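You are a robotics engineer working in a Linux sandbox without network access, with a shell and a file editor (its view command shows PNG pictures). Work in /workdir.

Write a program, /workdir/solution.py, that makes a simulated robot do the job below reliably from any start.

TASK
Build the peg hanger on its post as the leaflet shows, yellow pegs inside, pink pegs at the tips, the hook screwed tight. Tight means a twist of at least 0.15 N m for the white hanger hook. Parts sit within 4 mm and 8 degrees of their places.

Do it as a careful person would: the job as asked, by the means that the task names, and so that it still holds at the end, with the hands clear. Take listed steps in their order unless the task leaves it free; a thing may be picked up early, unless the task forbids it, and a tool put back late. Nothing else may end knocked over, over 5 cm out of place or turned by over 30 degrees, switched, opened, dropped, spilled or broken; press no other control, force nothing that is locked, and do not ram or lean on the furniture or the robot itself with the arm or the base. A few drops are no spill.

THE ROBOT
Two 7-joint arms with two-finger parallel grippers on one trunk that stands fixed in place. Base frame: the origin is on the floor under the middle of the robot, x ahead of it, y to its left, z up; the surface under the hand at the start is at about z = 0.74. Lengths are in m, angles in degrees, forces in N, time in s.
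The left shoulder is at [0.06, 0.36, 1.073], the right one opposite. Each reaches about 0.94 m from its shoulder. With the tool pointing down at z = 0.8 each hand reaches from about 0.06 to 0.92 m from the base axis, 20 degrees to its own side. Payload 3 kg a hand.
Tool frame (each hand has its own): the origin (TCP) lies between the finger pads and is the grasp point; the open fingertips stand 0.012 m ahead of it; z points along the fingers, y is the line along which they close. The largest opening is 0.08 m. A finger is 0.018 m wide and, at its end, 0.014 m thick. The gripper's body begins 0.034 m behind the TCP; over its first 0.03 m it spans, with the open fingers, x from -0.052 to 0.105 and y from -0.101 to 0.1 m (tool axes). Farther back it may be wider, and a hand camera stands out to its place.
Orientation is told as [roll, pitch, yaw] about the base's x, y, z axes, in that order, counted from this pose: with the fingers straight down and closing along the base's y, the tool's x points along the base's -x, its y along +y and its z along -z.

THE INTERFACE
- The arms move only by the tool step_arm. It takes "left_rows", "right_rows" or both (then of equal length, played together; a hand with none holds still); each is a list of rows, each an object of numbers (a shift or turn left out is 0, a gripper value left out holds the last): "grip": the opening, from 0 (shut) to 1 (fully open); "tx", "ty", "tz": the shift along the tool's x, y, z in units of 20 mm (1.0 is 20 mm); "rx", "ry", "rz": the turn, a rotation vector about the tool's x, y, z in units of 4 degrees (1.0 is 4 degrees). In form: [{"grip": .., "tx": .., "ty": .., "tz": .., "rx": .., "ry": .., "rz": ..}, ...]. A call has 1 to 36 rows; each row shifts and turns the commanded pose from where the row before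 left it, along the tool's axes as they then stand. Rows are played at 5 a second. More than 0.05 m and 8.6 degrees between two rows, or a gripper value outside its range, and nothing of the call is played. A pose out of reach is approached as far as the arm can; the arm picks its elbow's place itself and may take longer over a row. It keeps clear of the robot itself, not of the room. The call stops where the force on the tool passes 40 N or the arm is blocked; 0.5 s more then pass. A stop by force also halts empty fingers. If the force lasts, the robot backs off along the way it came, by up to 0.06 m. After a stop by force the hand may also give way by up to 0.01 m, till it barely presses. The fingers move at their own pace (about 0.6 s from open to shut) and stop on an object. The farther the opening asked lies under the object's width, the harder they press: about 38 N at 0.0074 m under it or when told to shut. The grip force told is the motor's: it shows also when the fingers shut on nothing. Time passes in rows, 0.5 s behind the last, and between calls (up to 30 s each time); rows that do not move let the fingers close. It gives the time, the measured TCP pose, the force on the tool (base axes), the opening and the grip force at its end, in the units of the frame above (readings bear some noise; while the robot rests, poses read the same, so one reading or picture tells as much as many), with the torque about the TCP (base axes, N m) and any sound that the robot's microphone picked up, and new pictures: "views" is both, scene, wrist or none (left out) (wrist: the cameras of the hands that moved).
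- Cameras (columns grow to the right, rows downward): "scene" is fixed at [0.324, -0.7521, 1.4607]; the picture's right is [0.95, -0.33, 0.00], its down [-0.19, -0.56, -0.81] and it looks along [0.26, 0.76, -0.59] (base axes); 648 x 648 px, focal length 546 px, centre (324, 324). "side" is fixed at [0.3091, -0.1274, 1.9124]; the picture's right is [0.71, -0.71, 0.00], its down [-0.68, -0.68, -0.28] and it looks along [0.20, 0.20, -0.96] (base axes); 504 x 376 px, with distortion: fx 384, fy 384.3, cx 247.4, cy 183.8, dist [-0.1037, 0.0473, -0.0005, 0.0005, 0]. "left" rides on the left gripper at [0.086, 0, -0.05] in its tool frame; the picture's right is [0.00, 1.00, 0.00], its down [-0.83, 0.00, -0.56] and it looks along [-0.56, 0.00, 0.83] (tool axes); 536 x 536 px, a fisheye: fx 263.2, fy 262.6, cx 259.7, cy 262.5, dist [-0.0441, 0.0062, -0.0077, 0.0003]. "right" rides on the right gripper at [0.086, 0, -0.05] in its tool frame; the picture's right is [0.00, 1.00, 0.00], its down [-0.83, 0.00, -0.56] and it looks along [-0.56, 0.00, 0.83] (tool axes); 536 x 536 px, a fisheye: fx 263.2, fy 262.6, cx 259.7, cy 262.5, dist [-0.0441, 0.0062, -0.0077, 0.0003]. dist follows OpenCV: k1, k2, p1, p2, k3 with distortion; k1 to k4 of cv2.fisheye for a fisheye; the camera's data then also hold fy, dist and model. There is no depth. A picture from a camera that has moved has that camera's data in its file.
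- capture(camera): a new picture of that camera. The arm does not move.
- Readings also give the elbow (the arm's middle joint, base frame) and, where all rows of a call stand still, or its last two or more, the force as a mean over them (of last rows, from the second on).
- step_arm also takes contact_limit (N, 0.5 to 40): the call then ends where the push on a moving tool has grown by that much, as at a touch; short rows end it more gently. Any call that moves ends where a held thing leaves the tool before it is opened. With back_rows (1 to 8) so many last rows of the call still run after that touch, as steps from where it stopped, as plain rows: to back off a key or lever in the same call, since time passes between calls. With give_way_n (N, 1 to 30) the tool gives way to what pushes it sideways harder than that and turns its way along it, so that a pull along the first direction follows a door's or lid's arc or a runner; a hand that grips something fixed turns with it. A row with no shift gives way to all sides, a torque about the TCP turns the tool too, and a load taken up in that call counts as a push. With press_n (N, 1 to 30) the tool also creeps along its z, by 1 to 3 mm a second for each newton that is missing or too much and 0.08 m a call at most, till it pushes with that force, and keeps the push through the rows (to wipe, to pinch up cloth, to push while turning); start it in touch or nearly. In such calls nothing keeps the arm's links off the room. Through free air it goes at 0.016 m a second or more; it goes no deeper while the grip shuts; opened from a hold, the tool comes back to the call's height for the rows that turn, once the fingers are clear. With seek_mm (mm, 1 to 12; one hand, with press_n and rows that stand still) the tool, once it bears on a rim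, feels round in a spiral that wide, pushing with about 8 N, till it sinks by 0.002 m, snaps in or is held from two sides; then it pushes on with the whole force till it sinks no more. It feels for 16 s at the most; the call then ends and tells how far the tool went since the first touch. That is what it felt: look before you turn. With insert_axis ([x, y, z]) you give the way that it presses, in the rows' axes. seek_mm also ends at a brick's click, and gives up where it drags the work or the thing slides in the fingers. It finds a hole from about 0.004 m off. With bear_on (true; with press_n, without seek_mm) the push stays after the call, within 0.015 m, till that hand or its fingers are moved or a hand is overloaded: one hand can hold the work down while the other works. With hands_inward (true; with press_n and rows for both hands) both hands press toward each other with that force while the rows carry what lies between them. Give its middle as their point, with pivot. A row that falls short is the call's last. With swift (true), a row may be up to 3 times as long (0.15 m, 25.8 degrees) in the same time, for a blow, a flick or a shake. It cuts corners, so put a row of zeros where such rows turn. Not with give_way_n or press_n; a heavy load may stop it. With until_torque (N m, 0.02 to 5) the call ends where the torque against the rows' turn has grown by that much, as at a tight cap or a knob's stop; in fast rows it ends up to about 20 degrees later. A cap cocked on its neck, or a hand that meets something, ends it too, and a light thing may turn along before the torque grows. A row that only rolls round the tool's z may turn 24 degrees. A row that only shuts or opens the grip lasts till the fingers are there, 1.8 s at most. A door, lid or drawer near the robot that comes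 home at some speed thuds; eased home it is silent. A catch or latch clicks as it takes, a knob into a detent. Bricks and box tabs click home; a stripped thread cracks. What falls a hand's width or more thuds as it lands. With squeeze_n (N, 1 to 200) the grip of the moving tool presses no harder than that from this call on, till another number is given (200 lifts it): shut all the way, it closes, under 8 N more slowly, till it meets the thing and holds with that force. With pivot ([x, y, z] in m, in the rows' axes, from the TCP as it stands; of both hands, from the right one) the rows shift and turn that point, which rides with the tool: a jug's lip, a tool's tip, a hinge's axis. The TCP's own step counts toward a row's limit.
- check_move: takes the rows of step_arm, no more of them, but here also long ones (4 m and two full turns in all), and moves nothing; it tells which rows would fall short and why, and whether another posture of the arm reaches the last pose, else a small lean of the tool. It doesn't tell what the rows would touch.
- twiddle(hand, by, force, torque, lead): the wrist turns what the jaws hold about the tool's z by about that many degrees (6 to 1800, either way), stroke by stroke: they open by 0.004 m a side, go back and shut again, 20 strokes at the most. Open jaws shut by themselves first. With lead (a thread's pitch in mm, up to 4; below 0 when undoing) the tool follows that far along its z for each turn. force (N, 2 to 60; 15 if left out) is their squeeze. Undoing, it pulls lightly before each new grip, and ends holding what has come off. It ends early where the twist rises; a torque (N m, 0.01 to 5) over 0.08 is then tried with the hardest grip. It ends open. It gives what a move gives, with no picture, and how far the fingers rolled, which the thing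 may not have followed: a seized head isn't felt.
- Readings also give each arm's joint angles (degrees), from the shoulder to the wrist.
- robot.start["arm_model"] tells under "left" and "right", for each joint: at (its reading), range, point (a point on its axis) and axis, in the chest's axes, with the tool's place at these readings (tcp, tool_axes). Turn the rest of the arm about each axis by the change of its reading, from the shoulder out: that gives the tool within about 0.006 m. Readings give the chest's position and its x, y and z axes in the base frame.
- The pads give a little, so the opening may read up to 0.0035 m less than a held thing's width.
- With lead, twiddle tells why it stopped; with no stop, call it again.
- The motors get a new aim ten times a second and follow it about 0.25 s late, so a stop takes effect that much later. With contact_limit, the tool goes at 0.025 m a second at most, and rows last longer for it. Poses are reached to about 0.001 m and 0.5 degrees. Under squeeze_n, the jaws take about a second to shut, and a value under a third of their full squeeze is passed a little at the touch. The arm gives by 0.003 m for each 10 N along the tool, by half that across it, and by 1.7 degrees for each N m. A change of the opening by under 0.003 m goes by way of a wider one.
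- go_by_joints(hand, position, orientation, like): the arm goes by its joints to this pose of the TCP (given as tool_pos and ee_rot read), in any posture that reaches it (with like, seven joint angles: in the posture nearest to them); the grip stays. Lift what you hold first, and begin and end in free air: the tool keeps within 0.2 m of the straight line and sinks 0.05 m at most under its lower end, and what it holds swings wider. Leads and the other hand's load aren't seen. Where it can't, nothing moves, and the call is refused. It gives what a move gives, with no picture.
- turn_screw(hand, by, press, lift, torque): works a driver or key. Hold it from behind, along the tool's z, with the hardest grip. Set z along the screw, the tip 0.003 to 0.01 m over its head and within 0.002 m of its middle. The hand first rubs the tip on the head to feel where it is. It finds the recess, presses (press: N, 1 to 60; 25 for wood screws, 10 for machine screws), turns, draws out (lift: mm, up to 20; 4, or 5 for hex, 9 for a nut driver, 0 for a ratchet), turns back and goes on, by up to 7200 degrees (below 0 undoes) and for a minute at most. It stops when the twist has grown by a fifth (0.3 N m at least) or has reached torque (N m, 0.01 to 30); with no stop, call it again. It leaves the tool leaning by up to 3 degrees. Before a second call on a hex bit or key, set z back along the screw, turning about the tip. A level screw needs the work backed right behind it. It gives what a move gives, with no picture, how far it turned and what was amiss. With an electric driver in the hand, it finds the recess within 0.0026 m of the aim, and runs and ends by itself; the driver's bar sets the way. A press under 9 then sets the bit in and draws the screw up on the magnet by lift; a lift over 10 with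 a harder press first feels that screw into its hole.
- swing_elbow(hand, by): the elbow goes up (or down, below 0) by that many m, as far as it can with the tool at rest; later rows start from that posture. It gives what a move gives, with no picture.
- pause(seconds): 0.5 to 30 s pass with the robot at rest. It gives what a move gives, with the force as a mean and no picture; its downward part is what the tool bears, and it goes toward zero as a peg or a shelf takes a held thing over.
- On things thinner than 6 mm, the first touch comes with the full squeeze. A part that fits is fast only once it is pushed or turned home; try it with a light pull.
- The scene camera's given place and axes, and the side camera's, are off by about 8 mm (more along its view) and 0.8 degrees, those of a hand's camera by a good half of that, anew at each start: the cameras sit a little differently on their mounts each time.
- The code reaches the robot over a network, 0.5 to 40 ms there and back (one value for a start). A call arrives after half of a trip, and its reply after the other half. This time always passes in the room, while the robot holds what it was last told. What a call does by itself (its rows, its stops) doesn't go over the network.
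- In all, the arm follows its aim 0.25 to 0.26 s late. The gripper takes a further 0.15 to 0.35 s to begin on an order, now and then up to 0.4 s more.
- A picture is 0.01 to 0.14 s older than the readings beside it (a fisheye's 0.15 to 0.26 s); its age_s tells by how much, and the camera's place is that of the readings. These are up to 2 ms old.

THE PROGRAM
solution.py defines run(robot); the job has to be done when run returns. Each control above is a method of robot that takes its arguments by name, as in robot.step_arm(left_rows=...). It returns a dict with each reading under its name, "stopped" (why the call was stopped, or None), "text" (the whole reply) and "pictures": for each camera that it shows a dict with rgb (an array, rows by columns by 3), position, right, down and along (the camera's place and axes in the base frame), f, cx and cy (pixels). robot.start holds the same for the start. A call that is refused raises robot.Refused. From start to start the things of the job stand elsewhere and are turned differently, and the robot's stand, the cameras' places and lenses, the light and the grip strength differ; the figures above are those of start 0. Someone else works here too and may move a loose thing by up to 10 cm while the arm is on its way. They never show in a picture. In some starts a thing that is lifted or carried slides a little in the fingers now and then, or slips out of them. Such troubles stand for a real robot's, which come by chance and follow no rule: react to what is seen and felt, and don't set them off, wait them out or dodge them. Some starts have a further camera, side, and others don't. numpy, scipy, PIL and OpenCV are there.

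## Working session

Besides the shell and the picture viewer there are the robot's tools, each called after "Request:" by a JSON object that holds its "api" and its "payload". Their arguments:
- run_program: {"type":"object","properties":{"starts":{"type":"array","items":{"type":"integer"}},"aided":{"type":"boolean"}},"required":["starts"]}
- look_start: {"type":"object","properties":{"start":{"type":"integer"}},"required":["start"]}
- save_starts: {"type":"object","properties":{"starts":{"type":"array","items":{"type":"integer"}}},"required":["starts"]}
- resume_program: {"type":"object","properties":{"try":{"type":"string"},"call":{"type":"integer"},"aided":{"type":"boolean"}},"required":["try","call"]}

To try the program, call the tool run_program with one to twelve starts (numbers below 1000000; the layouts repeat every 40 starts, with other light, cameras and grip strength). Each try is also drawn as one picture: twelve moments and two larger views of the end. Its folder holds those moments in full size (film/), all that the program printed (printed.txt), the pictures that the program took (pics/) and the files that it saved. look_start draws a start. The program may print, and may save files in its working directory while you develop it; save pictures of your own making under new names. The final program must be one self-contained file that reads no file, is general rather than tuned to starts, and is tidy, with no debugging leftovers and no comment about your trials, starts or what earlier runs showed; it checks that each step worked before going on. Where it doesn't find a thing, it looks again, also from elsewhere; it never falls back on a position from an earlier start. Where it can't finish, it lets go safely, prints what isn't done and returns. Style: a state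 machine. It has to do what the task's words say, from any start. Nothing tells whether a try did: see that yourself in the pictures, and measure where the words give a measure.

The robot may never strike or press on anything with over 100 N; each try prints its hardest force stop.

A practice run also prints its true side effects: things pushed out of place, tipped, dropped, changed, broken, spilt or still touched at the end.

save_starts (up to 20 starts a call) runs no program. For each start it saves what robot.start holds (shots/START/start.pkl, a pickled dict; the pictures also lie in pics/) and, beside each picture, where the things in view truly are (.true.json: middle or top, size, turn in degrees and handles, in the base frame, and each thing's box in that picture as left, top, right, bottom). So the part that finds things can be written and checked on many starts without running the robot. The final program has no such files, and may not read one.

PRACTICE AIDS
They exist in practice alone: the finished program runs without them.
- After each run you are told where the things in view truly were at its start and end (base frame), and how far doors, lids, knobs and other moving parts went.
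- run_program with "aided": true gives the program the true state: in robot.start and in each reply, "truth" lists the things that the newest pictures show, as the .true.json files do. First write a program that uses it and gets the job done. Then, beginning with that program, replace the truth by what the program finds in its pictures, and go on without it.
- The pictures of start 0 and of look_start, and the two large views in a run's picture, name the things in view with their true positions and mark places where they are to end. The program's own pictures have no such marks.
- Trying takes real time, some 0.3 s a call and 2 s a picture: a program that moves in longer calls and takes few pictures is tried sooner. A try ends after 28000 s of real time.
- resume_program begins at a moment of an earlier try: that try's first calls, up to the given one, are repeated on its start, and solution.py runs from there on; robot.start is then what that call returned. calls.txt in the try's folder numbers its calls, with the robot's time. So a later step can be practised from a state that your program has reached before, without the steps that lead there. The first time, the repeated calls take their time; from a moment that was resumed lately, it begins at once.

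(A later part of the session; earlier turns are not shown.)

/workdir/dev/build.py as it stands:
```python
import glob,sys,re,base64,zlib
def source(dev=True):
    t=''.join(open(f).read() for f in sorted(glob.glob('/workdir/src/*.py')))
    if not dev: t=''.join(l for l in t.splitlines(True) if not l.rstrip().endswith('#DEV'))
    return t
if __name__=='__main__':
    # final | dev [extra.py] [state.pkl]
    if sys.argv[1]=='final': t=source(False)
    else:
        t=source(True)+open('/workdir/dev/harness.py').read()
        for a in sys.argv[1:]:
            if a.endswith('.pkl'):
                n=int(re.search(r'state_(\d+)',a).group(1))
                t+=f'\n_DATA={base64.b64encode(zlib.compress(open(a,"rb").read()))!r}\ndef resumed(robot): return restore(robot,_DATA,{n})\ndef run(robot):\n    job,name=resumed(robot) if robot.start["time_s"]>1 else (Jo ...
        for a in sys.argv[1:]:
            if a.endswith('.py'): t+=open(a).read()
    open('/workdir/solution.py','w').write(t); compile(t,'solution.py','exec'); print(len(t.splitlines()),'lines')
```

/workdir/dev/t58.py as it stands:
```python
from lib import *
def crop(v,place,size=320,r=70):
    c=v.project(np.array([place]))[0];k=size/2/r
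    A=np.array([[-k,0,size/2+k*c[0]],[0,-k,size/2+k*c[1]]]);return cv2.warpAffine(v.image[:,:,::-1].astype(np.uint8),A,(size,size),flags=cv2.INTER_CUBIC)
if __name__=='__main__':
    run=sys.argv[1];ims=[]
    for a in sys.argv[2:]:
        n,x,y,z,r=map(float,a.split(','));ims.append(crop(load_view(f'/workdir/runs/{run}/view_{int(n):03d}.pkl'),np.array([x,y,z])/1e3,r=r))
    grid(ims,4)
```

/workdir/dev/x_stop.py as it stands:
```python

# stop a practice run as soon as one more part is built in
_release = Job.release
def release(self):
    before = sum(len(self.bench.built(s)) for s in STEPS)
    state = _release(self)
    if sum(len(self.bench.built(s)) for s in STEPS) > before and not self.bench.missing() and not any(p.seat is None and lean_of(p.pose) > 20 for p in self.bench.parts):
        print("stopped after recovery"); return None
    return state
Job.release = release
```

```bash
cd /workdir; grep -E "SETBACK|read seat arm 0.[6-9]|\] move|inserted|seated|grip|STOPPED" runs/033_start130/log.txt | cut -c1-140; python dev/build.py dev runs/032_start123/state_0077_recover.pkl dev/x_stop.py
```

```text
[ 164.5 c100 v3]   refit hub [659.4  49.5 818. ] [-1.501e+02  1.000e-01 -0.000e+00] moved [0.5 0.6] match 0.7
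[ 164.5 c100 v3]   read seat arm 0.94 [-0.2  0.   9.5] [0.1 6.3 0.2]
[ 164.5 c100 v3] move left arm [690.5  67.3 845.5] [30.   6.3  0.2] -> [690.6  67.4 836. ] [29.9  0.   0. ] cost 0.4 grasp [25.   0.  13.5] 
[ 168.4 c103 v4]   refit arm [690.6  67.3 845.7] [29.8  6.3  0.2] moved [0.3 0.2] match 0.83
[ 176.0 c110 v4]   grip 0.0152 [ 0.4 -0.  -0. ]
[ 185.8 c120 v5]   STOPPED stopped in row 6 (left hand): the force on the tool changed by as much as was asked; the commanded pose now lies 
[ 192.2 c122 v5]   STOPPED stopped in row 3 (left hand): it sank and bears again, or is held from two sides; the commanded pose is now the m
[ 192.2 c122 v5]   inserted to 0.4
[ 195.5 c126 v6]   refit arm [690.7  67.4 836.8] [29.6  2.4  0.3] moved [0.9 2.1] match 0.83
[ 195.5 c126 v6]   refit hub [659.6  49.3 817.9] [-1.502e+02  0.000e+00 -1.000e-01] moved [0.2 0.1] match 0.71
[ 195.5 c126 v6]   seated [-0.   0.2  0.8] [-0.2  2.4  0.2]
2541 lines
```

Request:
{"api": "resume_program", "payload": {"try": "032_start123", "call": 77}}

```text
start 123: the program ran to its end; ended at 199 s after 35 calls; force stops 0; side effects: none; picture: runs/034_start123/film.png
truly, at the start (base frame, m): white hanger hub middle [0.783, -0.204, 0.765], turned 67.0 degrees; blue hanger arm middle [0.721, 0.317, 0.75], turned 88.0 degrees; yellow hanger peg middle [0.403, -0.132, 0.778], turned -57.0 degrees; pink hanger peg middle [0.43, -0.174, 0.778], turned -57.0 degrees; blue hanger arm middle [0.595, 0.317, 0.75], turned -111.0 degrees; yellow hanger peg middle [0.496, -0.19, 0.778], turned -57.0 degrees; pink hanger peg middle [0.441, -0.107, 0.778], turned -57.0 degrees; blue hanger arm middle [0.517, 0.03, 0.75], turned 167.0 degrees; yellow hanger peg middle [0.458, -0.216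, 0.778], turned -57.0 degrees; pink hanger peg middle [0.469, -0.149, 0.778], turned -57.0 degrees; blue hanger arm middle [0.49, 0.256, 0.75], turned -39.0 degrees; yellow hanger peg middle [0.507, -0.123, 0.778], turned -57.0 degrees; pink hanger peg middle [0.48, -0.081, 0.778], turned -57.0 degrees; blue hanger arm middle [0.67, 0.453, 0.75], turned 84.0 degrees; yellow hanger peg middle [0.535, -0.165, 0.778], turned -57.0 degrees; pink hanger peg middle [0.573, -0.14, 0.778], turned -57.0 degrees
truly, at the end (base frame, m): white hanger hub middle [0.66, 0.05, 0.843], turned 90.0 degrees; blue hanger arm middle [0.721, 0.317, 0.75], turned 88.0 degrees; yellow hanger peg middle [0.403, -0.132, 0.778], turned -57.0 degrees; pink hanger peg middle [0.43, -0.174, 0.778], turned -57.0 degrees; blue hanger arm middle [0.595, 0.317, 0.75], turned -111.0 degrees; yellow hanger peg middle [0.496, -0.19, 0.778], turned -57.0 degrees; pink hanger peg middle [0.441, -0.107, 0.778], turned -57.0 degrees; blue hanger arm middle [0.517, 0.03, 0.75], turned 167.0 degrees; yellow hanger peg middle [0.458, -0.216, 0.778], turned -57.0 degrees; pink hanger peg middle [0.469, -0.149, 0.778], turned -57.0 degrees; blue hanger arm middle [0.49, 0.256, 0.75], turned -39.0 degrees; yellow hanger peg middle [0.507, -0.123, 0.778], turned -57.0 degrees; pink hanger peg middle [0.48, -0.081, 0.778], turned -57.0 degrees; blue hanger arm middle [0.67, 0.453, 0.75], turned 84.0 degrees; yellow hanger peg middle [0.535, -0.165, 0.778], turned -57.0 degrees; pink hanger peg middle [0.573, -0.14, 0.778], turned -57.0 degrees
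stopped after recovery
```

```bash
cd /workdir; python dev/build.py dev
```

```text
2525 lines
```

Request:
{"api": "run_program", "payload": {"starts": [20,21,22,23,24,25,26,27]}}

```text
start 20: the program ran to its end; ended at 1000 s after 695 calls; force stops 0; side effects: none; picture: runs/035_start20/film.png
truly, at the start (base frame, m): white hanger hub middle [0.738, -0.071, 0.765], turned 5.0 degrees; blue hanger arm middle [0.451, 0.388, 0.75], turned 4.0 degrees; yellow hanger peg middle [0.448, -0.07, 0.778], turned -111.0 degrees; pink hanger peg middle [0.431, -0.117, 0.778], turned -111.0 degrees; blue hanger arm middle [0.563, 0.117, 0.75], turned -86.0 degrees; yellow hanger peg middle [0.456, -0.18, 0.778], turned -111.0 degrees; pink hanger peg middle [0.491, -0.086, 0.778], turned -111.0 degrees; blue hanger arm middle [0.649, 0.423, 0.75], turned 139.0 degrees; yellow hanger peg middle [0.413, -0.164, 0.778], turned -111.0 degrees; pink hanger peg middle [0.474, -0.133, 0.778], turned -111.0 degrees; blue hanger arm middle [0.624, 0.28, 0.75], turned -16.0 degrees; yellow hanger peg middle [0.517, -0.149, 0.778], turned -111.0 degrees; pink hanger peg middle [0.534, -0.102, 0.778], turned -111.0 degrees; blue hanger arm middle [0.706, 0.164, 0.75], turned 151.0 degrees; yellow hanger peg middle [0.499, -0.196, 0.778], turned -111.0 degrees; pink hanger peg middle [0.542, -0.212, 0.778], turned -111.0 degrees
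truly, at the end (base frame, m): white hanger hub middle [0.66, 0.05, 0.843], turned 30.0 degrees; blue hanger arm middle [0.739, 0.005, 0.846], turned -30.0 degrees; yellow hanger peg middle [0.659, -0.046, 0.822], turned -89.0 degrees; pink hanger peg middle [0.66, -0.093, 0.822], turned -91.0 degrees; blue hanger arm middle [0.581, 0.004, 0.846], turned -149.0 degrees; yellow hanger peg middle [0.576, 0.098, 0.822], turned -30.0 degrees; pink hanger peg middle [0.785, 0.122, 0.822], turned -148.0 degrees; blue hanger arm middle [0.659, 0.142, 0.846], turned 91.0 degrees; yellow hanger peg middle [0.659, 0.146, 0.822], turned -90.0 degrees; pink hanger peg middle [0.534, 0.121, 0.822], turned -29.0 degrees; blue hanger arm middle [0.739, 0.096, 0.846], turned 30.0 degrees; yellow hanger peg middle [0.743, 0.098, 0.822], turned -150.0 degrees; pink hanger peg middle [0.784, -0.021, 0.822], turned 151.0 degrees; blue hanger arm middle [0.58, 0.095, 0.846], turned 151.0 degrees; yellow hanger peg middle [0.578, 0.001, 0.822], turned 31.0 degrees; pink hanger peg middle [0.659, 0.194, 0.822], turned -90.0 degrees
The hanger is built.

start 21: the program ran to its end; ended at 1023 s after 724 calls; force stops 0; side effects: none; picture: runs/035_start21/film.png
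truly, at the start (base frame, m): white hanger hub middle [0.761, -0.068, 0.765], turned -80.0 degrees; blue hanger arm middle [0.593, 0.412, 0.75], turned -107.0 degrees; yellow hanger peg middle [0.464, -0.032, 0.778], turned -82.0 degrees; pink hanger peg middle [0.471, -0.082, 0.778], turned -82.0 degrees; blue hanger arm middle [0.572, 0.145, 0.75], turned -122.0 degrees; yellow hanger peg middle [0.523, -0.125, 0.778], turned -82.0 degrees; pink hanger peg middle [0.51, -0.026, 0.778], turned -82.0 degrees; blue hanger arm middle [0.789, 0.276, 0.75], turned 78.0 degrees; yellow hanger peg middle [0.477, -0.132, 0.778], turned -82.0 degrees; pink hanger peg middle [0.517, -0.076, 0.778], turned -82.0 degrees; blue hanger arm middle [0.848, 0.415, 0.75], turned 169.0 degrees; yellow hanger peg middle [0.562, -0.07, 0.778], turned -82.0 degrees; pink hanger peg middle [0.556, -0.02, 0.778], turned -82.0 degrees; blue hanger arm middle [0.483, 0.285, 0.75], turned 125.0 degrees; yellow hanger peg middle [0.569, -0.119, 0.778], turned -82.0 degrees; pink hanger peg middle [0.614, -0.113, 0.778], turned -82.0 degrees
truly, at the end (base frame, m): white hanger hub middle [0.71, 0.1, 0.843], turned -30.0 degrees; blue hanger arm middle [0.789, 0.146, 0.846], turned 30.0 degrees; yellow hanger peg middle [0.626, 0.052, 0.822], turned 31.0 degrees; pink hanger peg middle [0.586, 0.172, 0.822], turned -28.0 degrees; blue hanger arm middle [0.63, 0.054, 0.846], turned -150.0 degrees; yellow hanger peg middle [0.709, 0.195, 0.822], turned -89.0 degrees; pink hanger peg middle [0.708, 0.244, 0.822], turned -88.0 degrees; blue hanger arm middle [0.709, 0.191, 0.846], turned 91.0 degrees; yellow hanger peg middle [0.628, 0.148, 0.822], turned -30.0 degrees; pink hanger peg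 middle [0.585, 0.027, 0.822], turned 31.0 degrees; blue hanger arm middle [0.789, 0.054, 0.846], turned -30.0 degrees; yellow hanger peg middle [0.71, 0.004, 0.822], turned -90.0 degrees; pink hanger peg middle [0.835, 0.172, 0.822], turned -150.0 degrees; blue hanger arm middle [0.631, 0.146, 0.846], turned 150.0 degrees; yellow hanger peg middle [0.793, 0.148, 0.822], turned -150.0 degrees; pink hanger peg middle [0.711, -0.045, 0.822], turned -89.0 degrees
The hanger is built.

start 22: the program ran to its end; ended at 981 s after 696 calls; force stops 0; side effects: none; picture: runs/035_start22/film.png
truly, at the start (base frame, m): white hanger hub middle [0.735, 0.145, 0.765], turned 165.0 degrees; blue hanger arm middle [0.565, 0.371, 0.75], turned 71.0 degrees; yellow hanger peg middle [0.483, -0.123, 0.778], turned -117.0 degrees; pink hanger peg middle [0.46, -0.167, 0.778], turned -117.0 degrees; blue hanger arm middle [0.738, 0.318, 0.75], turned -73.0 degrees; yellow hanger peg middle [0.478, -0.233, 0.778], turned -117.0 degrees; pink hanger peg middle [0.524, -0.144, 0.778], turned -117.0 degrees; blue hanger arm middle [0.508, -0.011, 0.75], turned 130.0 degrees; yellow hanger peg middle [0.437, -0.212, 0.778], turned -117.0 degrees; pink hanger peg middle [0.501, -0.188, 0.778], turned -117.0 degrees; blue hanger arm middle [0.412, 0.16, 0.75], turned -137.0 degrees; yellow hanger peg middle [0.542, -0.209, 0.778], turned -117.0 degrees; pink hanger peg middle [0.565, -0.165, 0.778], turned -117.0 degrees; blue hanger arm middle [0.81, 0.391, 0.75], turned -72.0 degrees; yellow hanger peg middle [0.519, -0.254, 0.778], turned -117.0 degrees; pink hanger peg middle [0.56, -0.275, 0.778], turned -117.0 degrees
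truly, at the end (base frame, m): white hanger hub middle [0.66, 0.05, 0.843], turned 150.0 degrees; blue hanger arm middle [0.66, 0.142, 0.846], turned 91.0 degrees; yellow hanger peg middle [0.743, 0.002, 0.822], turned 151.0 degrees; pink hanger peg middle [0.535, 0.12, 0.822], turned -31.0 degrees; blue hanger arm middle [0.659, -0.042, 0.846], turned -90.0 degrees; yellow hanger peg middle [0.577, 0.002, 0.822], turned 30.0 degrees; pink hanger peg middle [0.785, 0.121, 0.822], turned -150.0 degrees; blue hanger arm middle [0.74, 0.095, 0.846], turned 30.0 degrees; yellow hanger peg middle [0.577, 0.097, 0.822], turned -30.0 degrees; pink hanger peg middle [0.536, -0.022, 0.822], turned -150.0 degrees; blue hanger arm middle [0.58, 0.095, 0.846], turned 151.0 degrees; yellow hanger peg middle [0.744, 0.097, 0.822], turned -150.0 degrees; pink hanger peg middle [0.785, -0.022, 0.822], turned -30.0 degrees; blue hanger arm middle [0.74, 0.004, 0.846], turned -30.0 degrees; yellow hanger peg middle [0.659, 0.146, 0.822], turned -89.0 degrees; pink hanger peg middle [0.659, -0.093, 0.822], turned -90.0 degrees
The hanger is built.

start 23: the program ran to its end; ended at 1058 s after 730 calls; force stops 0; side effects: none; picture: runs/035_start23/film.png
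truly, at the start (base frame, m): white hanger hub middle [0.556, -0.065, 0.765], turned 57.0 degrees; blue hanger arm middle [0.52, 0.27, 0.75], turned -1.0 degrees; yellow hanger peg middle [0.567, -0.199, 0.778], turned -119.0 degrees; pink hanger peg middle [0.543, -0.242, 0.778], turned -119.0 degrees; blue hanger arm middle [0.498, 0.217, 0.75], turned 1.0 degrees; yellow hanger peg middle [0.558, -0.308, 0.778], turned -119.0 degrees; pink hanger peg middle [0.607, -0.221, 0.778], turned -119.0 degrees; blue hanger arm middle [0.668, 0.218, 0.75], turned 21.0 degrees; yellow hanger peg middle [0.518, -0.286, 0.778], turned -119.0 degrees; pink hanger peg middle [0.583, -0.265, 0.778], turned -119.0 degrees; blue hanger arm middle [0.443, 0.111, 0.75], turned 115.0 degrees; yellow hanger peg middle [0.623, -0.287, 0.778], turned -119.0 degrees; pink hanger peg middle [0.647, -0.243, 0.778], turned -119.0 degrees; blue hanger arm middle [0.53, 0.098, 0.75], turned -82.0 degrees; yellow hanger peg middle [0.599, -0.331, 0.778], turned -119.0 degrees; pink hanger peg middle [0.639, -0.353, 0.778], turned -119.0 degrees
truly, at the end (base frame, m): white hanger hub middle [0.66, 0.05, 0.843], turned -90.0 degrees; blue hanger arm middle [0.66, 0.141, 0.846], turned 90.0 degrees; yellow hanger peg middle [0.743, 0.001, 0.822], turned 149.0 degrees; pink hanger peg middle [0.785, 0.122, 0.822], turned 29.0 degrees; blue hanger arm middle [0.581, 0.096, 0.846], turned 150.0 degrees; yellow hanger peg middle [0.577, 0.002, 0.822], turned -151.0 degrees; pink hanger peg middle [0.784, -0.022, 0.822], turned -30.0 degrees; blue hanger arm middle [0.74, 0.095, 0.846], turned 30.0 degrees; yellow hanger peg middle [0.744, 0.097, 0.822], turned -150.0 degrees; pink hanger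 peg middle [0.661, 0.194, 0.822], turned -90.0 degrees; blue hanger arm middle [0.581, 0.004, 0.846], turned -150.0 degrees; yellow hanger peg middle [0.66, -0.046, 0.822], turned -90.0 degrees; pink hanger peg middle [0.661, -0.095, 0.822], turned -89.0 degrees; blue hanger arm middle [0.661, -0.042, 0.846], turned -89.0 degrees; yellow hanger peg middle [0.578, 0.098, 0.822], turned 150.0 degrees; pink hanger peg middle [0.536, 0.122, 0.822], turned 151.0 degrees
Setback: the arm is not where it was.
The hanger is built.

start 24: the program ran to its end; ended at 1118 s after 780 calls; force stops 0; side effects: none; picture: runs/035_start24/film.png
truly, at the start (base frame, m): white hanger hub middle [0.839, -0.216, 0.765], turned 12.0 degrees; blue hanger arm middle [0.379, 0.107, 0.75], turned -117.0 degrees; yellow hanger peg middle [0.525, -0.201, 0.778], turned -104.0 degrees; pink hanger peg middle [0.513, -0.25, 0.778], turned -104.0 degrees; blue hanger arm middle [0.772, 0.383, 0.75], turned -85.0 degrees; yellow hanger peg middle [0.545, -0.309, 0.778], turned -104.0 degrees; pink hanger peg middle [0.57, -0.213, 0.778], turned -104.0 degrees; blue hanger arm middle [0.652, 0.289, 0.75], turned -169.0 degrees; yellow hanger peg middle [0.501, -0.298, 0.778], turned -104.0 degrees; pink hanger peg middle [0.557, -0.261, 0.778], turned -104.0 degrees; blue hanger arm middle [0.538, -0.045, 0.75], turned -110.0 degrees; yellow hanger peg middle [0.602, -0.272, 0.778], turned -104.0 degrees; pink hanger peg middle [0.614, -0.224, 0.778], turned -104.0 degrees; blue hanger arm middle [0.512, 0.15, 0.75], turned 88.0 degrees; yellow hanger peg middle [0.59, -0.321, 0.778], turned -104.0 degrees; pink hanger peg middle [0.634, -0.332, 0.778], turned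 -104.0 degrees
truly, at the end (base frame, m): white hanger hub middle [0.66, 0.05, 0.843], turned 30.0 degrees; blue hanger arm middle [0.581, 0.004, 0.846], turned -149.0 degrees; yellow hanger peg middle [0.743, 0.002, 0.822], turned 149.0 degrees; pink hanger peg middle [0.784, 0.122, 0.822], turned 30.0 degrees; blue hanger arm middle [0.739, 0.004, 0.846], turned -30.0 degrees; yellow hanger peg middle [0.66, 0.146, 0.822], turned -90.0 degrees; pink hanger peg middle [0.66, -0.094, 0.822], turned -90.0 degrees; blue hanger arm middle [0.66, 0.142, 0.846], turned 90.0 degrees; yellow hanger peg middle [0.742, 0.098, 0.822], turned -150.0 degrees; pink hanger peg middle [0.66, 0.194, 0.822], turned -89.0 degrees; blue hanger arm middle [0.66, -0.042, 0.846], turned -90.0 degrees; yellow hanger peg middle [0.576, 0.097, 0.822], turned 151.0 degrees; pink hanger peg middle [0.784, -0.022, 0.822], turned -30.0 degrees; blue hanger arm middle [0.58, 0.095, 0.846], turned 151.0 degrees; yellow hanger peg middle [0.577, 0.002, 0.822], turned -149.0 degrees; pink hanger peg middle [0.536, -0.023, 0.822], turned -148.0 degrees
Setback: the hub slipped out.
The hanger is built.

start 25: the program ran to its end; ended at 1041 s after 726 calls; force stops 0; side effects: none; picture: runs/035_start25/film.png
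truly, at the start (base frame, m): white hanger hub middle [0.76, -0.061, 0.765], turned 87.0 degrees; blue hanger arm middle [0.671, 0.237, 0.75], turned -76.0 degrees; yellow hanger peg middle [0.513, -0.074, 0.778], turned -112.0 degrees; pink hanger peg middle [0.494, -0.12, 0.778], turned -112.0 degrees; blue hanger arm middle [0.607, 0.418, 0.75], turned -1.0 degrees; yellow hanger peg middle [0.518, -0.184, 0.778], turned -112.0 degrees; pink hanger peg middle [0.555, -0.091, 0.778], turned -112.0 degrees; blue hanger arm middle [0.557, 0.234, 0.75], turned -162.0 degrees; yellow hanger peg middle [0.475, -0.167, 0.778], turned -112.0 degrees; pink hanger peg middle [0.537, -0.138, 0.778], turned -112.0 degrees; blue hanger arm middle [0.768, 0.148, 0.75], turned -118.0 degrees; yellow hanger peg middle [0.579, -0.155, 0.778], turned -112.0 degrees; pink hanger peg middle [0.598, -0.108, 0.778], turned -112.0 degrees; blue hanger arm middle [0.754, 0.32, 0.75], turned -68.0 degrees; yellow hanger peg middle [0.561, -0.201, 0.778], turned -112.0 degrees; pink hanger peg middle [0.604, -0.218, 0.778], turned -112.0 degrees
truly, at the end (base frame, m): white hanger hub middle [0.66, 0.1, 0.843], turned 90.0 degrees; blue hanger arm middle [0.66, 0.008, 0.846], turned -89.0 degrees; yellow hanger peg middle [0.742, 0.052, 0.822], turned 149.0 degrees; pink hanger peg middle [0.536, 0.027, 0.822], turned -149.0 degrees; blue hanger arm middle [0.739, 0.054, 0.846], turned -30.0 degrees; yellow hanger peg middle [0.742, 0.147, 0.822], turned -150.0 degrees; pink hanger peg middle [0.661, -0.044, 0.822], turned -89.0 degrees; blue hanger arm middle [0.581, 0.145, 0.846], turned 150.0 degrees; yellow hanger peg middle [0.659, 0.195, 0.822], turned -89.0 degrees; pink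 hanger peg middle [0.535, 0.172, 0.822], turned -30.0 degrees; blue hanger arm middle [0.581, 0.053, 0.846], turned -149.0 degrees; yellow hanger peg middle [0.577, 0.148, 0.822], turned -30.0 degrees; pink hanger peg middle [0.785, 0.028, 0.822], turned 150.0 degrees; blue hanger arm middle [0.739, 0.145, 0.846], turned 30.0 degrees; yellow hanger peg middle [0.577, 0.052, 0.822], turned 31.0 degrees; pink hanger peg middle [0.659, 0.243, 0.822], turned -89.0 degrees
Setback: the pink peg is not where it was.
The hanger is built.

start 26: the program ran to its end; ended at 1776 s after 990 calls; force stops 1, the hardest at 40 N; side effects: none; picture: runs/035_start26/film.png
truly, at the start (base frame, m): white hanger hub middle [0.834, -0.193, 0.765], turned -93.0 degrees; blue hanger arm middle [0.801, 0.128, 0.75], turned 169.0 degrees; yellow hanger peg middle [0.579, -0.082, 0.778], turned -112.0 degrees; pink hanger peg middle [0.561, -0.128, 0.778], turned -112.0 degrees; blue hanger arm middle [0.535, 0.164, 0.75], turned 153.0 degrees; yellow hanger peg middle [0.585, -0.192, 0.778], turned -112.0 degrees; pink hanger peg middle [0.622, -0.099, 0.778], turned -112.0 degrees; blue hanger arm middle [0.602, 0.292, 0.75], turned -150.0 degrees; yellow hanger peg middle [0.542, -0.175, 0.778], turned -112.0 degrees; pink hanger peg middle [0.604, -0.145, 0.778], turned -112.0 degrees; blue hanger arm middle [0.789, -0.05, 0.75], turned -87.0 degrees; yellow hanger peg middle [0.646, -0.163, 0.778], turned -112.0 degrees; pink hanger peg middle [0.665, -0.116, 0.778], turned -112.0 degrees; blue hanger arm middle [0.721, 0.199, 0.75], turned 172.0 degrees; yellow hanger peg middle [0.628, -0.209, 0.778], turned -112.0 degrees; pink hanger peg middle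 [0.67, -0.226, 0.778], turned -112.0 degrees
truly, at the end (base frame, m): white hanger hub middle [0.71, 0.05, 0.843], turned -90.0 degrees; blue hanger arm middle [0.789, 0.097, 0.846], turned 31.0 degrees; yellow hanger peg middle [0.794, 0.004, 0.822], turned 152.0 degrees; pink hanger peg middle [0.543, -0.164, 0.778], turned -107.0 degrees; blue hanger arm middle [0.632, 0.097, 0.846], turned 148.0 degrees; yellow hanger peg middle [0.709, 0.146, 0.822], turned -89.0 degrees; pink hanger peg middle [0.602, -0.13, 0.778], turned -107.0 degrees; blue hanger arm middle [0.709, 0.142, 0.846], turned 91.0 degrees; yellow hanger peg middle [0.793, 0.099, 0.822], turned -149.0 degrees; pink hanger peg middle [0.587, -0.178, 0.778], turned -107.0 degrees; blue hanger arm middle [0.711, -0.041, 0.846], turned -89.0 degrees; yellow hanger peg middle [0.571, -0.225, 0.778], turned -106.0 degrees; pink hanger peg middle [0.645, -0.144, 0.778], turned -107.0 degrees; blue hanger arm middle [0.595, 0.067, 0.75], turned -158.0 degrees; yellow hanger peg middle [0.615, -0.239, 0.778], turned -107.0 degrees; pink hanger peg middle [0.658, -0.253, 0.778], turned -107.0 degrees
Setback: the arm is not where it was.
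Setback: the yellow peg is not in its seat.
solution.py:1990: UserWarning: Gimbal lock detected. Setting third angle to zero since it is not possible to uniquely determine all angles.
  state = state()
Setback: the yellow peg is not in its seat.
Setback: the yellow peg is not in its seat.
Setback: the yellow peg is not in its seat.
Not done: 3 x yellow peg not placed, 6 x pink peg not placed

start 27: the program ran to its end; ended at 1006 s after 697 calls; force stops 0; side effects: none; picture: runs/035_start27/film.png
truly, at the start (base frame, m): white hanger hub middle [0.847, -0.085, 0.765], turned -79.0 degrees; blue hanger arm middle [0.475, 0.511, 0.75], turned -165.0 degrees; yellow hanger peg middle [0.475, -0.158, 0.778], turned -58.0 degrees; pink hanger peg middle [0.502, -0.2, 0.778], turned -58.0 degrees; blue hanger arm middle [0.507, 0.051, 0.75], turned 123.0 degrees; yellow hanger peg middle [0.567, -0.219, 0.778], turned -58.0 degrees; pink hanger peg middle [0.515, -0.134, 0.778], turned -58.0 degrees; blue hanger arm middle [0.673, 0.324, 0.75], turned 100.0 degrees; yellow hanger peg middle [0.528, -0.243, 0.778], turned -58.0 degrees; pink hanger peg middle [0.541, -0.176, 0.778], turned -58.0 degrees; blue hanger arm middle [0.389, 0.172, 0.75], turned -76.0 degrees; yellow hanger peg middle [0.58, -0.152, 0.778], turned -58.0 degrees; pink hanger peg middle [0.554, -0.109, 0.778], turned -58.0 degrees; blue hanger arm middle [0.63, 0.49, 0.75], turned -80.0 degrees; yellow hanger peg middle [0.606, -0.195, 0.778], turned -58.0 degrees; pink hanger peg middle [0.645, -0.171, 0.778], turned -58.0 degrees
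truly, at the end (base frame, m): white hanger hub middle [0.66, 0.15, 0.843], turned -90.0 degrees; blue hanger arm middle [0.74, 0.104, 0.846], turned -29.0 degrees; yellow hanger peg middle [0.743, 0.197, 0.822], turned -150.0 degrees; pink hanger peg middle [0.66, 0.006, 0.822], turned -90.0 degrees; blue hanger arm middle [0.581, 0.103, 0.846], turned -149.0 degrees; yellow hanger peg middle [0.577, 0.101, 0.822], turned 31.0 degrees; pink hanger peg middle [0.535, 0.077, 0.822], turned 31.0 degrees; blue hanger arm middle [0.74, 0.195, 0.846], turned 30.0 degrees; yellow hanger peg middle [0.66, 0.246, 0.822], turned -90.0 degrees; pink hanger peg middle [0.66, 0.293, 0.822], turned -89.0 degrees; blue hanger arm middle [0.66, 0.058, 0.846], turned -90.0 degrees; yellow hanger peg middle [0.744, 0.102, 0.822], turned 151.0 degrees; pink hanger peg middle [0.785, 0.079, 0.822], turned -30.0 degrees; blue hanger arm middle [0.581, 0.195, 0.846], turned 150.0 degrees; yellow hanger peg middle [0.66, 0.054, 0.822], turned -89.0 degrees; pink hanger peg middle [0.535, 0.221, 0.822], turned -27.0 degrees
The hanger is built.
```

```bash
cd /workdir; d=runs/035_start26; grep -E "SETBACK|  found|\] move|\] drag|dragged|towed|STOPPED.*(40|blocked|passed)|seated" $d/log.txt | sed -E 's/\[ *[0-9.]+ (c[0-9]+) (v[0-9]+)\]/\1 \2/; s/ +/ /g' | cut -c1-175 | head -70
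```

```text
c51 v14 found hub [ 834. -193. 740.] [27. 0. 0.] 0.69
c51 v14 found arm [650.7 320.5 740. ] [-149.5 0. 0. ] 0.81
c51 v14 found arm [777.4 191.1 740. ] [172.3 0. 0. ] 0.8
c51 v14 found arm [830.1 318.3 740. ] [110.8 0. 0. ] 0.75
c51 v14 found arm [584.7 138.5 740. ] [153.2 0. 0. ] 0.74
c51 v14 found arm [786.3 5.9 740. ] [-86.8 0. 0. ] 0.71
c51 v14 found arm [857. 117.1 740. ] [169.6 0. 0. ] 0.7
c51 v14 found hook [ 843.6 -334.9 740. ] [143.7 0. 0. ] 0.72
c51 v14 move right arm [786.3 5.9 740. ] [-86.8 0. 0. ] -> [374.2 50. 740. ] [0. 0. 0.] cost 4.8 grasp [45. 0. 15.] [ -0. 10. 180.]
c55 v15 refit arm [786.2 6. 739.6] [-86.8 0. 0. ] moved [0.4 0. ] match 0.95
c72 v16 move right hub [ 834. -193. 740.] [27. 0. 0.] -> [710.2 49.8 817.6] [30. 0. 0.] cost 2.1 grasp [ 0. 0. 50.] [-20. -10. 180.]
c75 v17 refit hub [ 833.8 -192.8 739.6] [26.8 0. 0. ] moved [0.5 0.2] match 0.67
c97 v19 refit hub [710.1 49.3 817.7] [29.8 -0.1 0. ] moved [0.6 1.5] match 0.75
c97 v19 seated [-0.4 -0.4 0.1] [-0.2 -0.1 0. ]
c97 v19 move left arm [857. 117.1 740. ] [169.6 0. 0. ] -> [678.8 31.4 835.7] [-150.2 0. 0. ] cost 3.6 grasp [25. 0. 15.] [ -0. 10. 180.]
c101 v20 refit arm [857.1 117.6 740. ] [169.7 0. 0. ] moved [0.5 0.2] match 0.07
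c101 v20 refit arm [857.1 117.6 740. ] [169.7 -0. 0.2] moved [0.5 0.2] match 0.07
c101 v20 SETBACK approach the arm is not where it was
c110 v23 refit hub [709.8 49.1 818. ] [29.8 -0. -0. ] moved [0.5 0.1] match 0.74
c110 v23 found arm [782.4 118.8 740. ] [170.7 0. 0. ] 0.7
c110 v23 move left arm [782.4 118.8 740. ] [170.7 0. 0. ] -> [777.9 338.3 740. ] [-120. 0. 0.] cost 5.6 grasp [ 0.1 0. 25.8] [ -90. 20. -180.]
c115 v24 refit arm [782.2 119.2 739.9] [170.8 0. 0. ] moved [0.5 0.2] match 0.93
c129 v25 move left arm [777.4 191.1 740. ] [172.3 0. 0. ] -> [678.5 31.2 836. ] [-150.2 0. 0. ] cost 3.3 grasp [112. 0. 15.] [ -0. 10. 180.]
c132 v26 refit arm [776. 191.4 740.2] [172. 0. 0.] moved [1.4 0.3] match 0.91
c153 v28 refit arm [677.6 32. 837.9] [-149.5 1.6 -0.5] moved [2.5 2. ] match 0.42
c153 v28 refit hub [709.9 49.1 818.4] [30.2 -0.1 -0.1] moved [0.4 0.4] match 0.72
c153 v28 seated [ 0.5 -1.5 1.6] [ 0.3 1.5 -0.6]
c153 v28 move left arm [584.7 138.5 740. ] [153.2 0. 0. ] -> [678.7 67. 836.3] [150.2 0. 0. ] cost 0.8 grasp [25. 0. 13.5] [ -0. 0. 180.]
c156 v29 refit arm [584.2 138.8 740.2] [153.3 0. 0. ] moved [0.6 0.1] match 0.94
c178 v31 refit arm [678.2 66.9 836.8] [1.514e+02 2.200e+00 1.000e-01] moved [0.6 1.8] match 0.83
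c178 v31 refit hub [709.9 49.7 818.1] [30.8 -0. -0.2] moved [0.7 0.6] match 0.69
c178 v31 seated [0.1 0.4 0.8] [0.7 2. 0. ]
c178 v31 move left arm [777.8 337.7 740. ] [-1.199e+02 -1.000e-01 -1.000e-01] -> [740.8 68.1 836.1] [30.8 0. 0. ] cost 1.0 grasp [25. 0. 13.5] [ -0. 0. 180.]
c181 v32 refit arm [777.6 337.3 740.2] [-1.196e+02 -1.000e-01 -1.000e-01] moved [0.4 0.3] match 0.86
c202 v34 refit arm [741. 68.8 836.9] [31. 2.3 0.2] moved [0.8 1.8] match 0.8
c202 v34 refit hub [710.1 49.8 818. ] [31.4 0. -0.2] moved [0.2 0.6] match 0.73
c202 v34 seated [ 0.3 -0. 0.9] [-0.4 2.3 0.4]
c202 v34 move left arm [650.7 320.5 740. ] [-149.5 0. 0. ] -> [709.2 85.9 835.9] [91.4 0. 0. ] cost 1.0 grasp [25. 0. 13.5] [ -0. 0. 180.]
c205 v35 refit arm [649.3 320.1 740.1] [-149.6 0. 0. ] moved [1.4 0.2] match 0.92
c227 v37 refit arm [708.9 85.8 836.8] [91.9 2.1 0.2] moved [0.9 1.8] match 0.82
c227 v37 refit hub [709.9 49.7 818.2] [31.7 0. -0.2] moved [0.3 0.3] match 0.76
c227 v37 seated [ 0.1 -0.1 0.7] [0.1 1.9 0.3]
c227 v37 move left arm [373.5 50.4 740. ] [0. 0. 0.1] -> [711. 13.8 836.3] [-88.3 0. 0. ] cost 1.5 grasp [25. 0. 13.5] [180. 0. 180.]
c230 v38 refit arm [373. 50.8 740.2] [-0.1 0. 0.1] moved [0.7 0.1] match 0.87
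c251 v40 refit arm [710.4 14.6 835.7] [-90. 1.7 -0.2] moved [0.8 1.9] match 0.92
c251 v40 refit hub [710.1 50.3 817.7] [30.8 0.1 -0.3] moved [0.8 0.8] match 0.51
c251 v40 seated [-0.2 -0.2 -0.2] [-0.8 2. -0.3]
c251 v40 move left arm [830.1 318.3 740. ] [110.8 0. 0. ] -> [741.5 32.8 835.8] [-29.2 0. 0. ] cost 3.3 grasp [25. 0. 13.5] [ -0. 0. 180.]
c254 v41 refit arm [828.8 318.6 740.3] [110.8 0. 0. ] moved [1.3 0. ] match 0.93
c273 v43 refit arm [741.3 32.7 836.5] [-29.6 2.3 -0.3] moved [0.8 2.1] match 0.83
c273 v43 refit hub [710. 50.3 817.7] [30.8 0.1 -0.3] moved [0.1 0. ] match 0.73
c273 v43 seated [-0. -0.2 0.7] [-0.5 2.5 -0.1]
c273 v43 move right hook [ 843.6 -334.9 740. ] [143.7 0. 0. ] -> [710. 50.5 864.9] [150.8 0. 0. ] cost 2.2 grasp [ 3.7 0. 90.9] [180. -10. 180.]
c277 v44 refit hook [ 843.3 -334.6 739.6] [142.4 0. 0. ] moved [0.6 1.3] match 0.74
c298 v46 refit hook [709.6 50. 864. ] [151.4 0.3 -0.2] moved [1.2 0.5] match 0.76
c298 v46 seated [-0.5 -0.2 -0.9] [ 1.206e+02 1.000e-01 -5.000e-01]
c304 v47 refit hook [709.6 50. 864.5] [1.512e+02 0.000e+00 1.000e-01] moved [0.5 0.5] match 0.75
c313 v48 refit hook [709.6 49.7 862.7] [-27.5 -0.3 -0. ] moved [0.6 0.3] match 0.74
c323 v49 refit hook [709.8 49.4 861.4] [152.4 -0. 0. ] moved [0.8 0.5] match 0.74
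c329 v50 refit hook [709.7 49.5 859.9] [-27.5 0.1 0. ] moved [0.3 0.3] match 0.76
c335 v51 refit hook [710. 49.5 858.3] [ 1.524e+02 1.000e-01 -1.000e-01] moved [0.3 0.1] match 0.72
c343 v52 refit hook [709.9 49.5 856.9] [-28. -0.3 0.1] moved [0.9 0.3] match 0.7
c350 v53 refit hook [709.5 50. 855.5] [152.3 -0. -0. ] moved [0.6 0.6] match 0.75
c361 v54 refit arm [712.5 86. 836.5] [86.3 1.4 0.2] moved [0.5 0.9] match 0.71
c361 v54 refit arm [677. 35.8 837.3] [-153.5 1.3 -0.3] moved [0.5 0.4] match 0.06
c361 v54 refit arm [739.8 30. 836.6] [-34.2 2.2 -0.3] moved [0.2 0.4] match 0.65
c361 v54 refit arm [680.1 70. 836.4] [146.1 1.9 0.3] moved [0.4 0.4] match 0.78
c361 v54 refit arm [707.1 13.7 836.3] [-93.2 0.7 -0.1] moved [1.1 2.1] match 0.83
c361 v54 refit arm [742.3 65.5 836.4] [24.6 2.6 0. ] moved [0.8 0.9] match 0.67
c364 v55 refit arm [709.9 86.1 836.7] [90.7 0.9 0.1] moved [0.3 0.5] match 0.81
```

View /workdir/runs/035_start26/film.png

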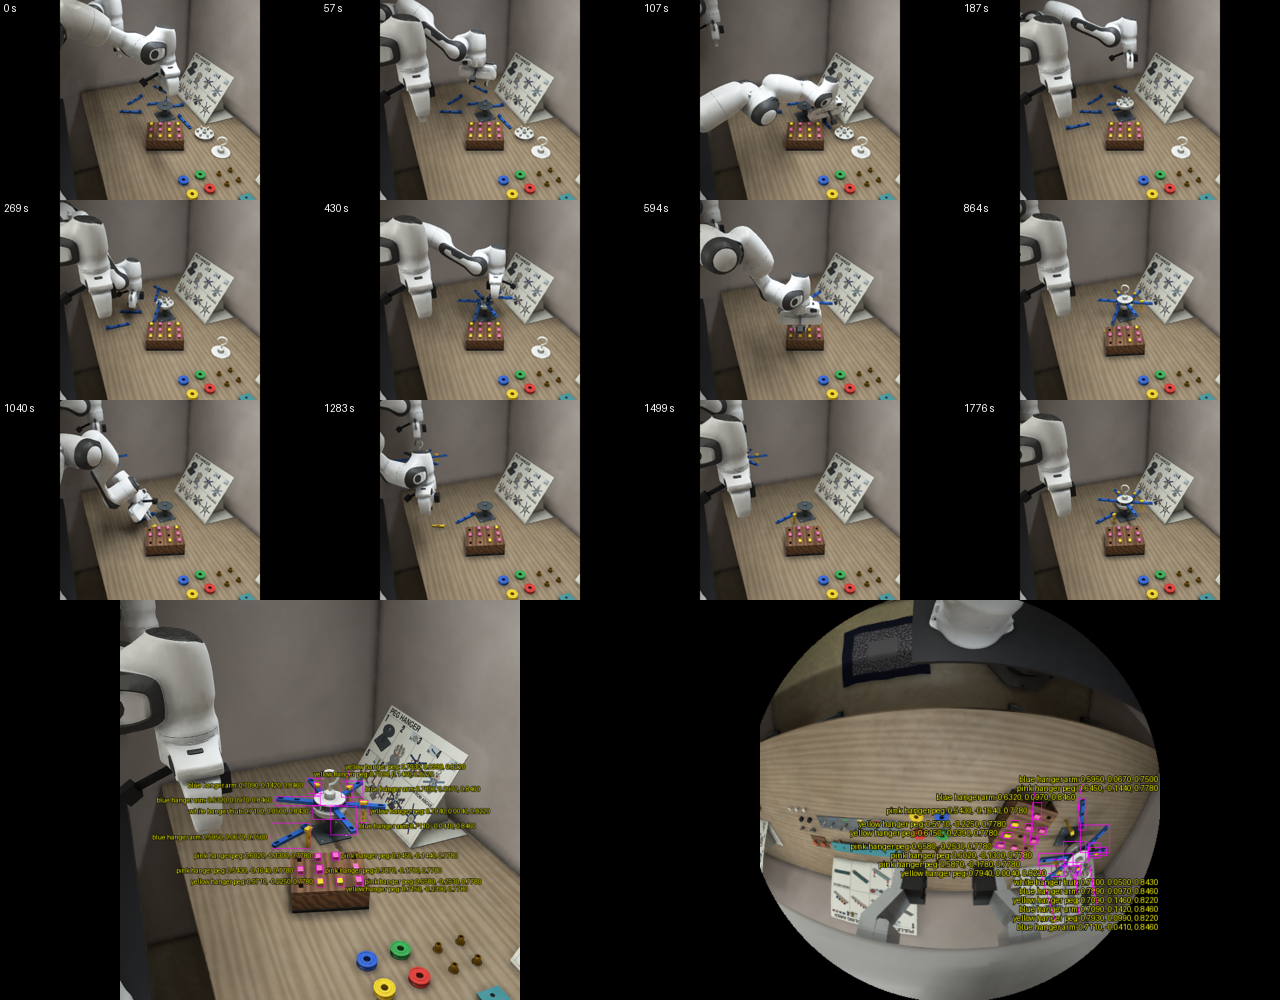

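```bash
cd /workdir/dev; export OMP_NUM_THREADS=1 OPENBLAS_NUM_THREADS=1; d=../runs/035_start26; awk '/ c13[2-9] | c14[0-9] | c15[0-4] /' $d/log.txt | cut -c1-170; python t58.py 035_start26 26,680,180,745,200 27,640,10,850,200 28,640,10,840,200 30,640,10,840,200 31,640,10,840,200 33,640,10,840,200 34,640,10,840,200 37,640,10,840,200
```

```text
[ 240.1 c132 v26]   side up [np.float64(0.91), np.float64(0.63)]
[ 240.1 c132 v26]   refit arm [776.  191.4 740.2] [172.   0.   0.] moved [1.4 0.3] match 0.91
[ 240.1 c132 v26] STATE grasp 09:41:52
[ 247.5 c139 v26]   grip 0.0153 [ 0.   0.1 -0.1]
[ 248.7 c140 v26] STATE carry 09:42:00
[ 251.7 c141 v26] STATE insert 09:42:06
[ 252.8 c143 v27]   hold [ 0.  -0.   0.   0.2 -0.4  0.3] 0.94
[ 254.1 c144 v27]     slide 26.0 [-0.4 -0.6 26.7] [0.8 1.1 0. ] False
[ 257.6 c147 v27]     slide 13.0 [-0.4 -0.3 15. ] [-0.4 -1.3  1.6] False
[ 258.9 c148 v27]     slide 3 [-0.4 -0.1  3.5] [2.4 1.1 0.7] False
[ 260.4 c149 v27]     slide -1 [ 0.1 -0.4 -1.6] [2.  0.2 1.7] False
[ 260.4 c149 v27]   lowered to -1.6
[ 260.4 c149 v27]   inserted to -1.6
[ 260.4 c149 v27] STATE release 09:42:25
[ 264.4 c153 v28]   refit arm [677.6  32.  837.9] [-149.5    1.6   -0.5] moved [2.5 2. ] match 0.42
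[ 264.4 c153 v28]   refit hub [709.9  49.1 818.4] [30.2 -0.1 -0.1] moved [0.4 0.4] match 0.72
[ 264.4 c153 v28]   seated [ 0.5 -1.5  1.6] [ 0.3  1.5 -0.6]
[ 264.4 c153 v28] STATE search 09:42:31
[ 264.4 c153 v28] STATE choose 09:42:31
[ 264.4 c153 v28] move left arm [584.7 138.5 740. ] [153.2   0.    0. ] -> [678.7  67.  836.3] [150.2   0.    0. ] cost 0.8 grasp [25.   0.  13.5] [ -0.   0. 180.]
[ 264.4 c153 v28] STATE approach 09:42:31
```

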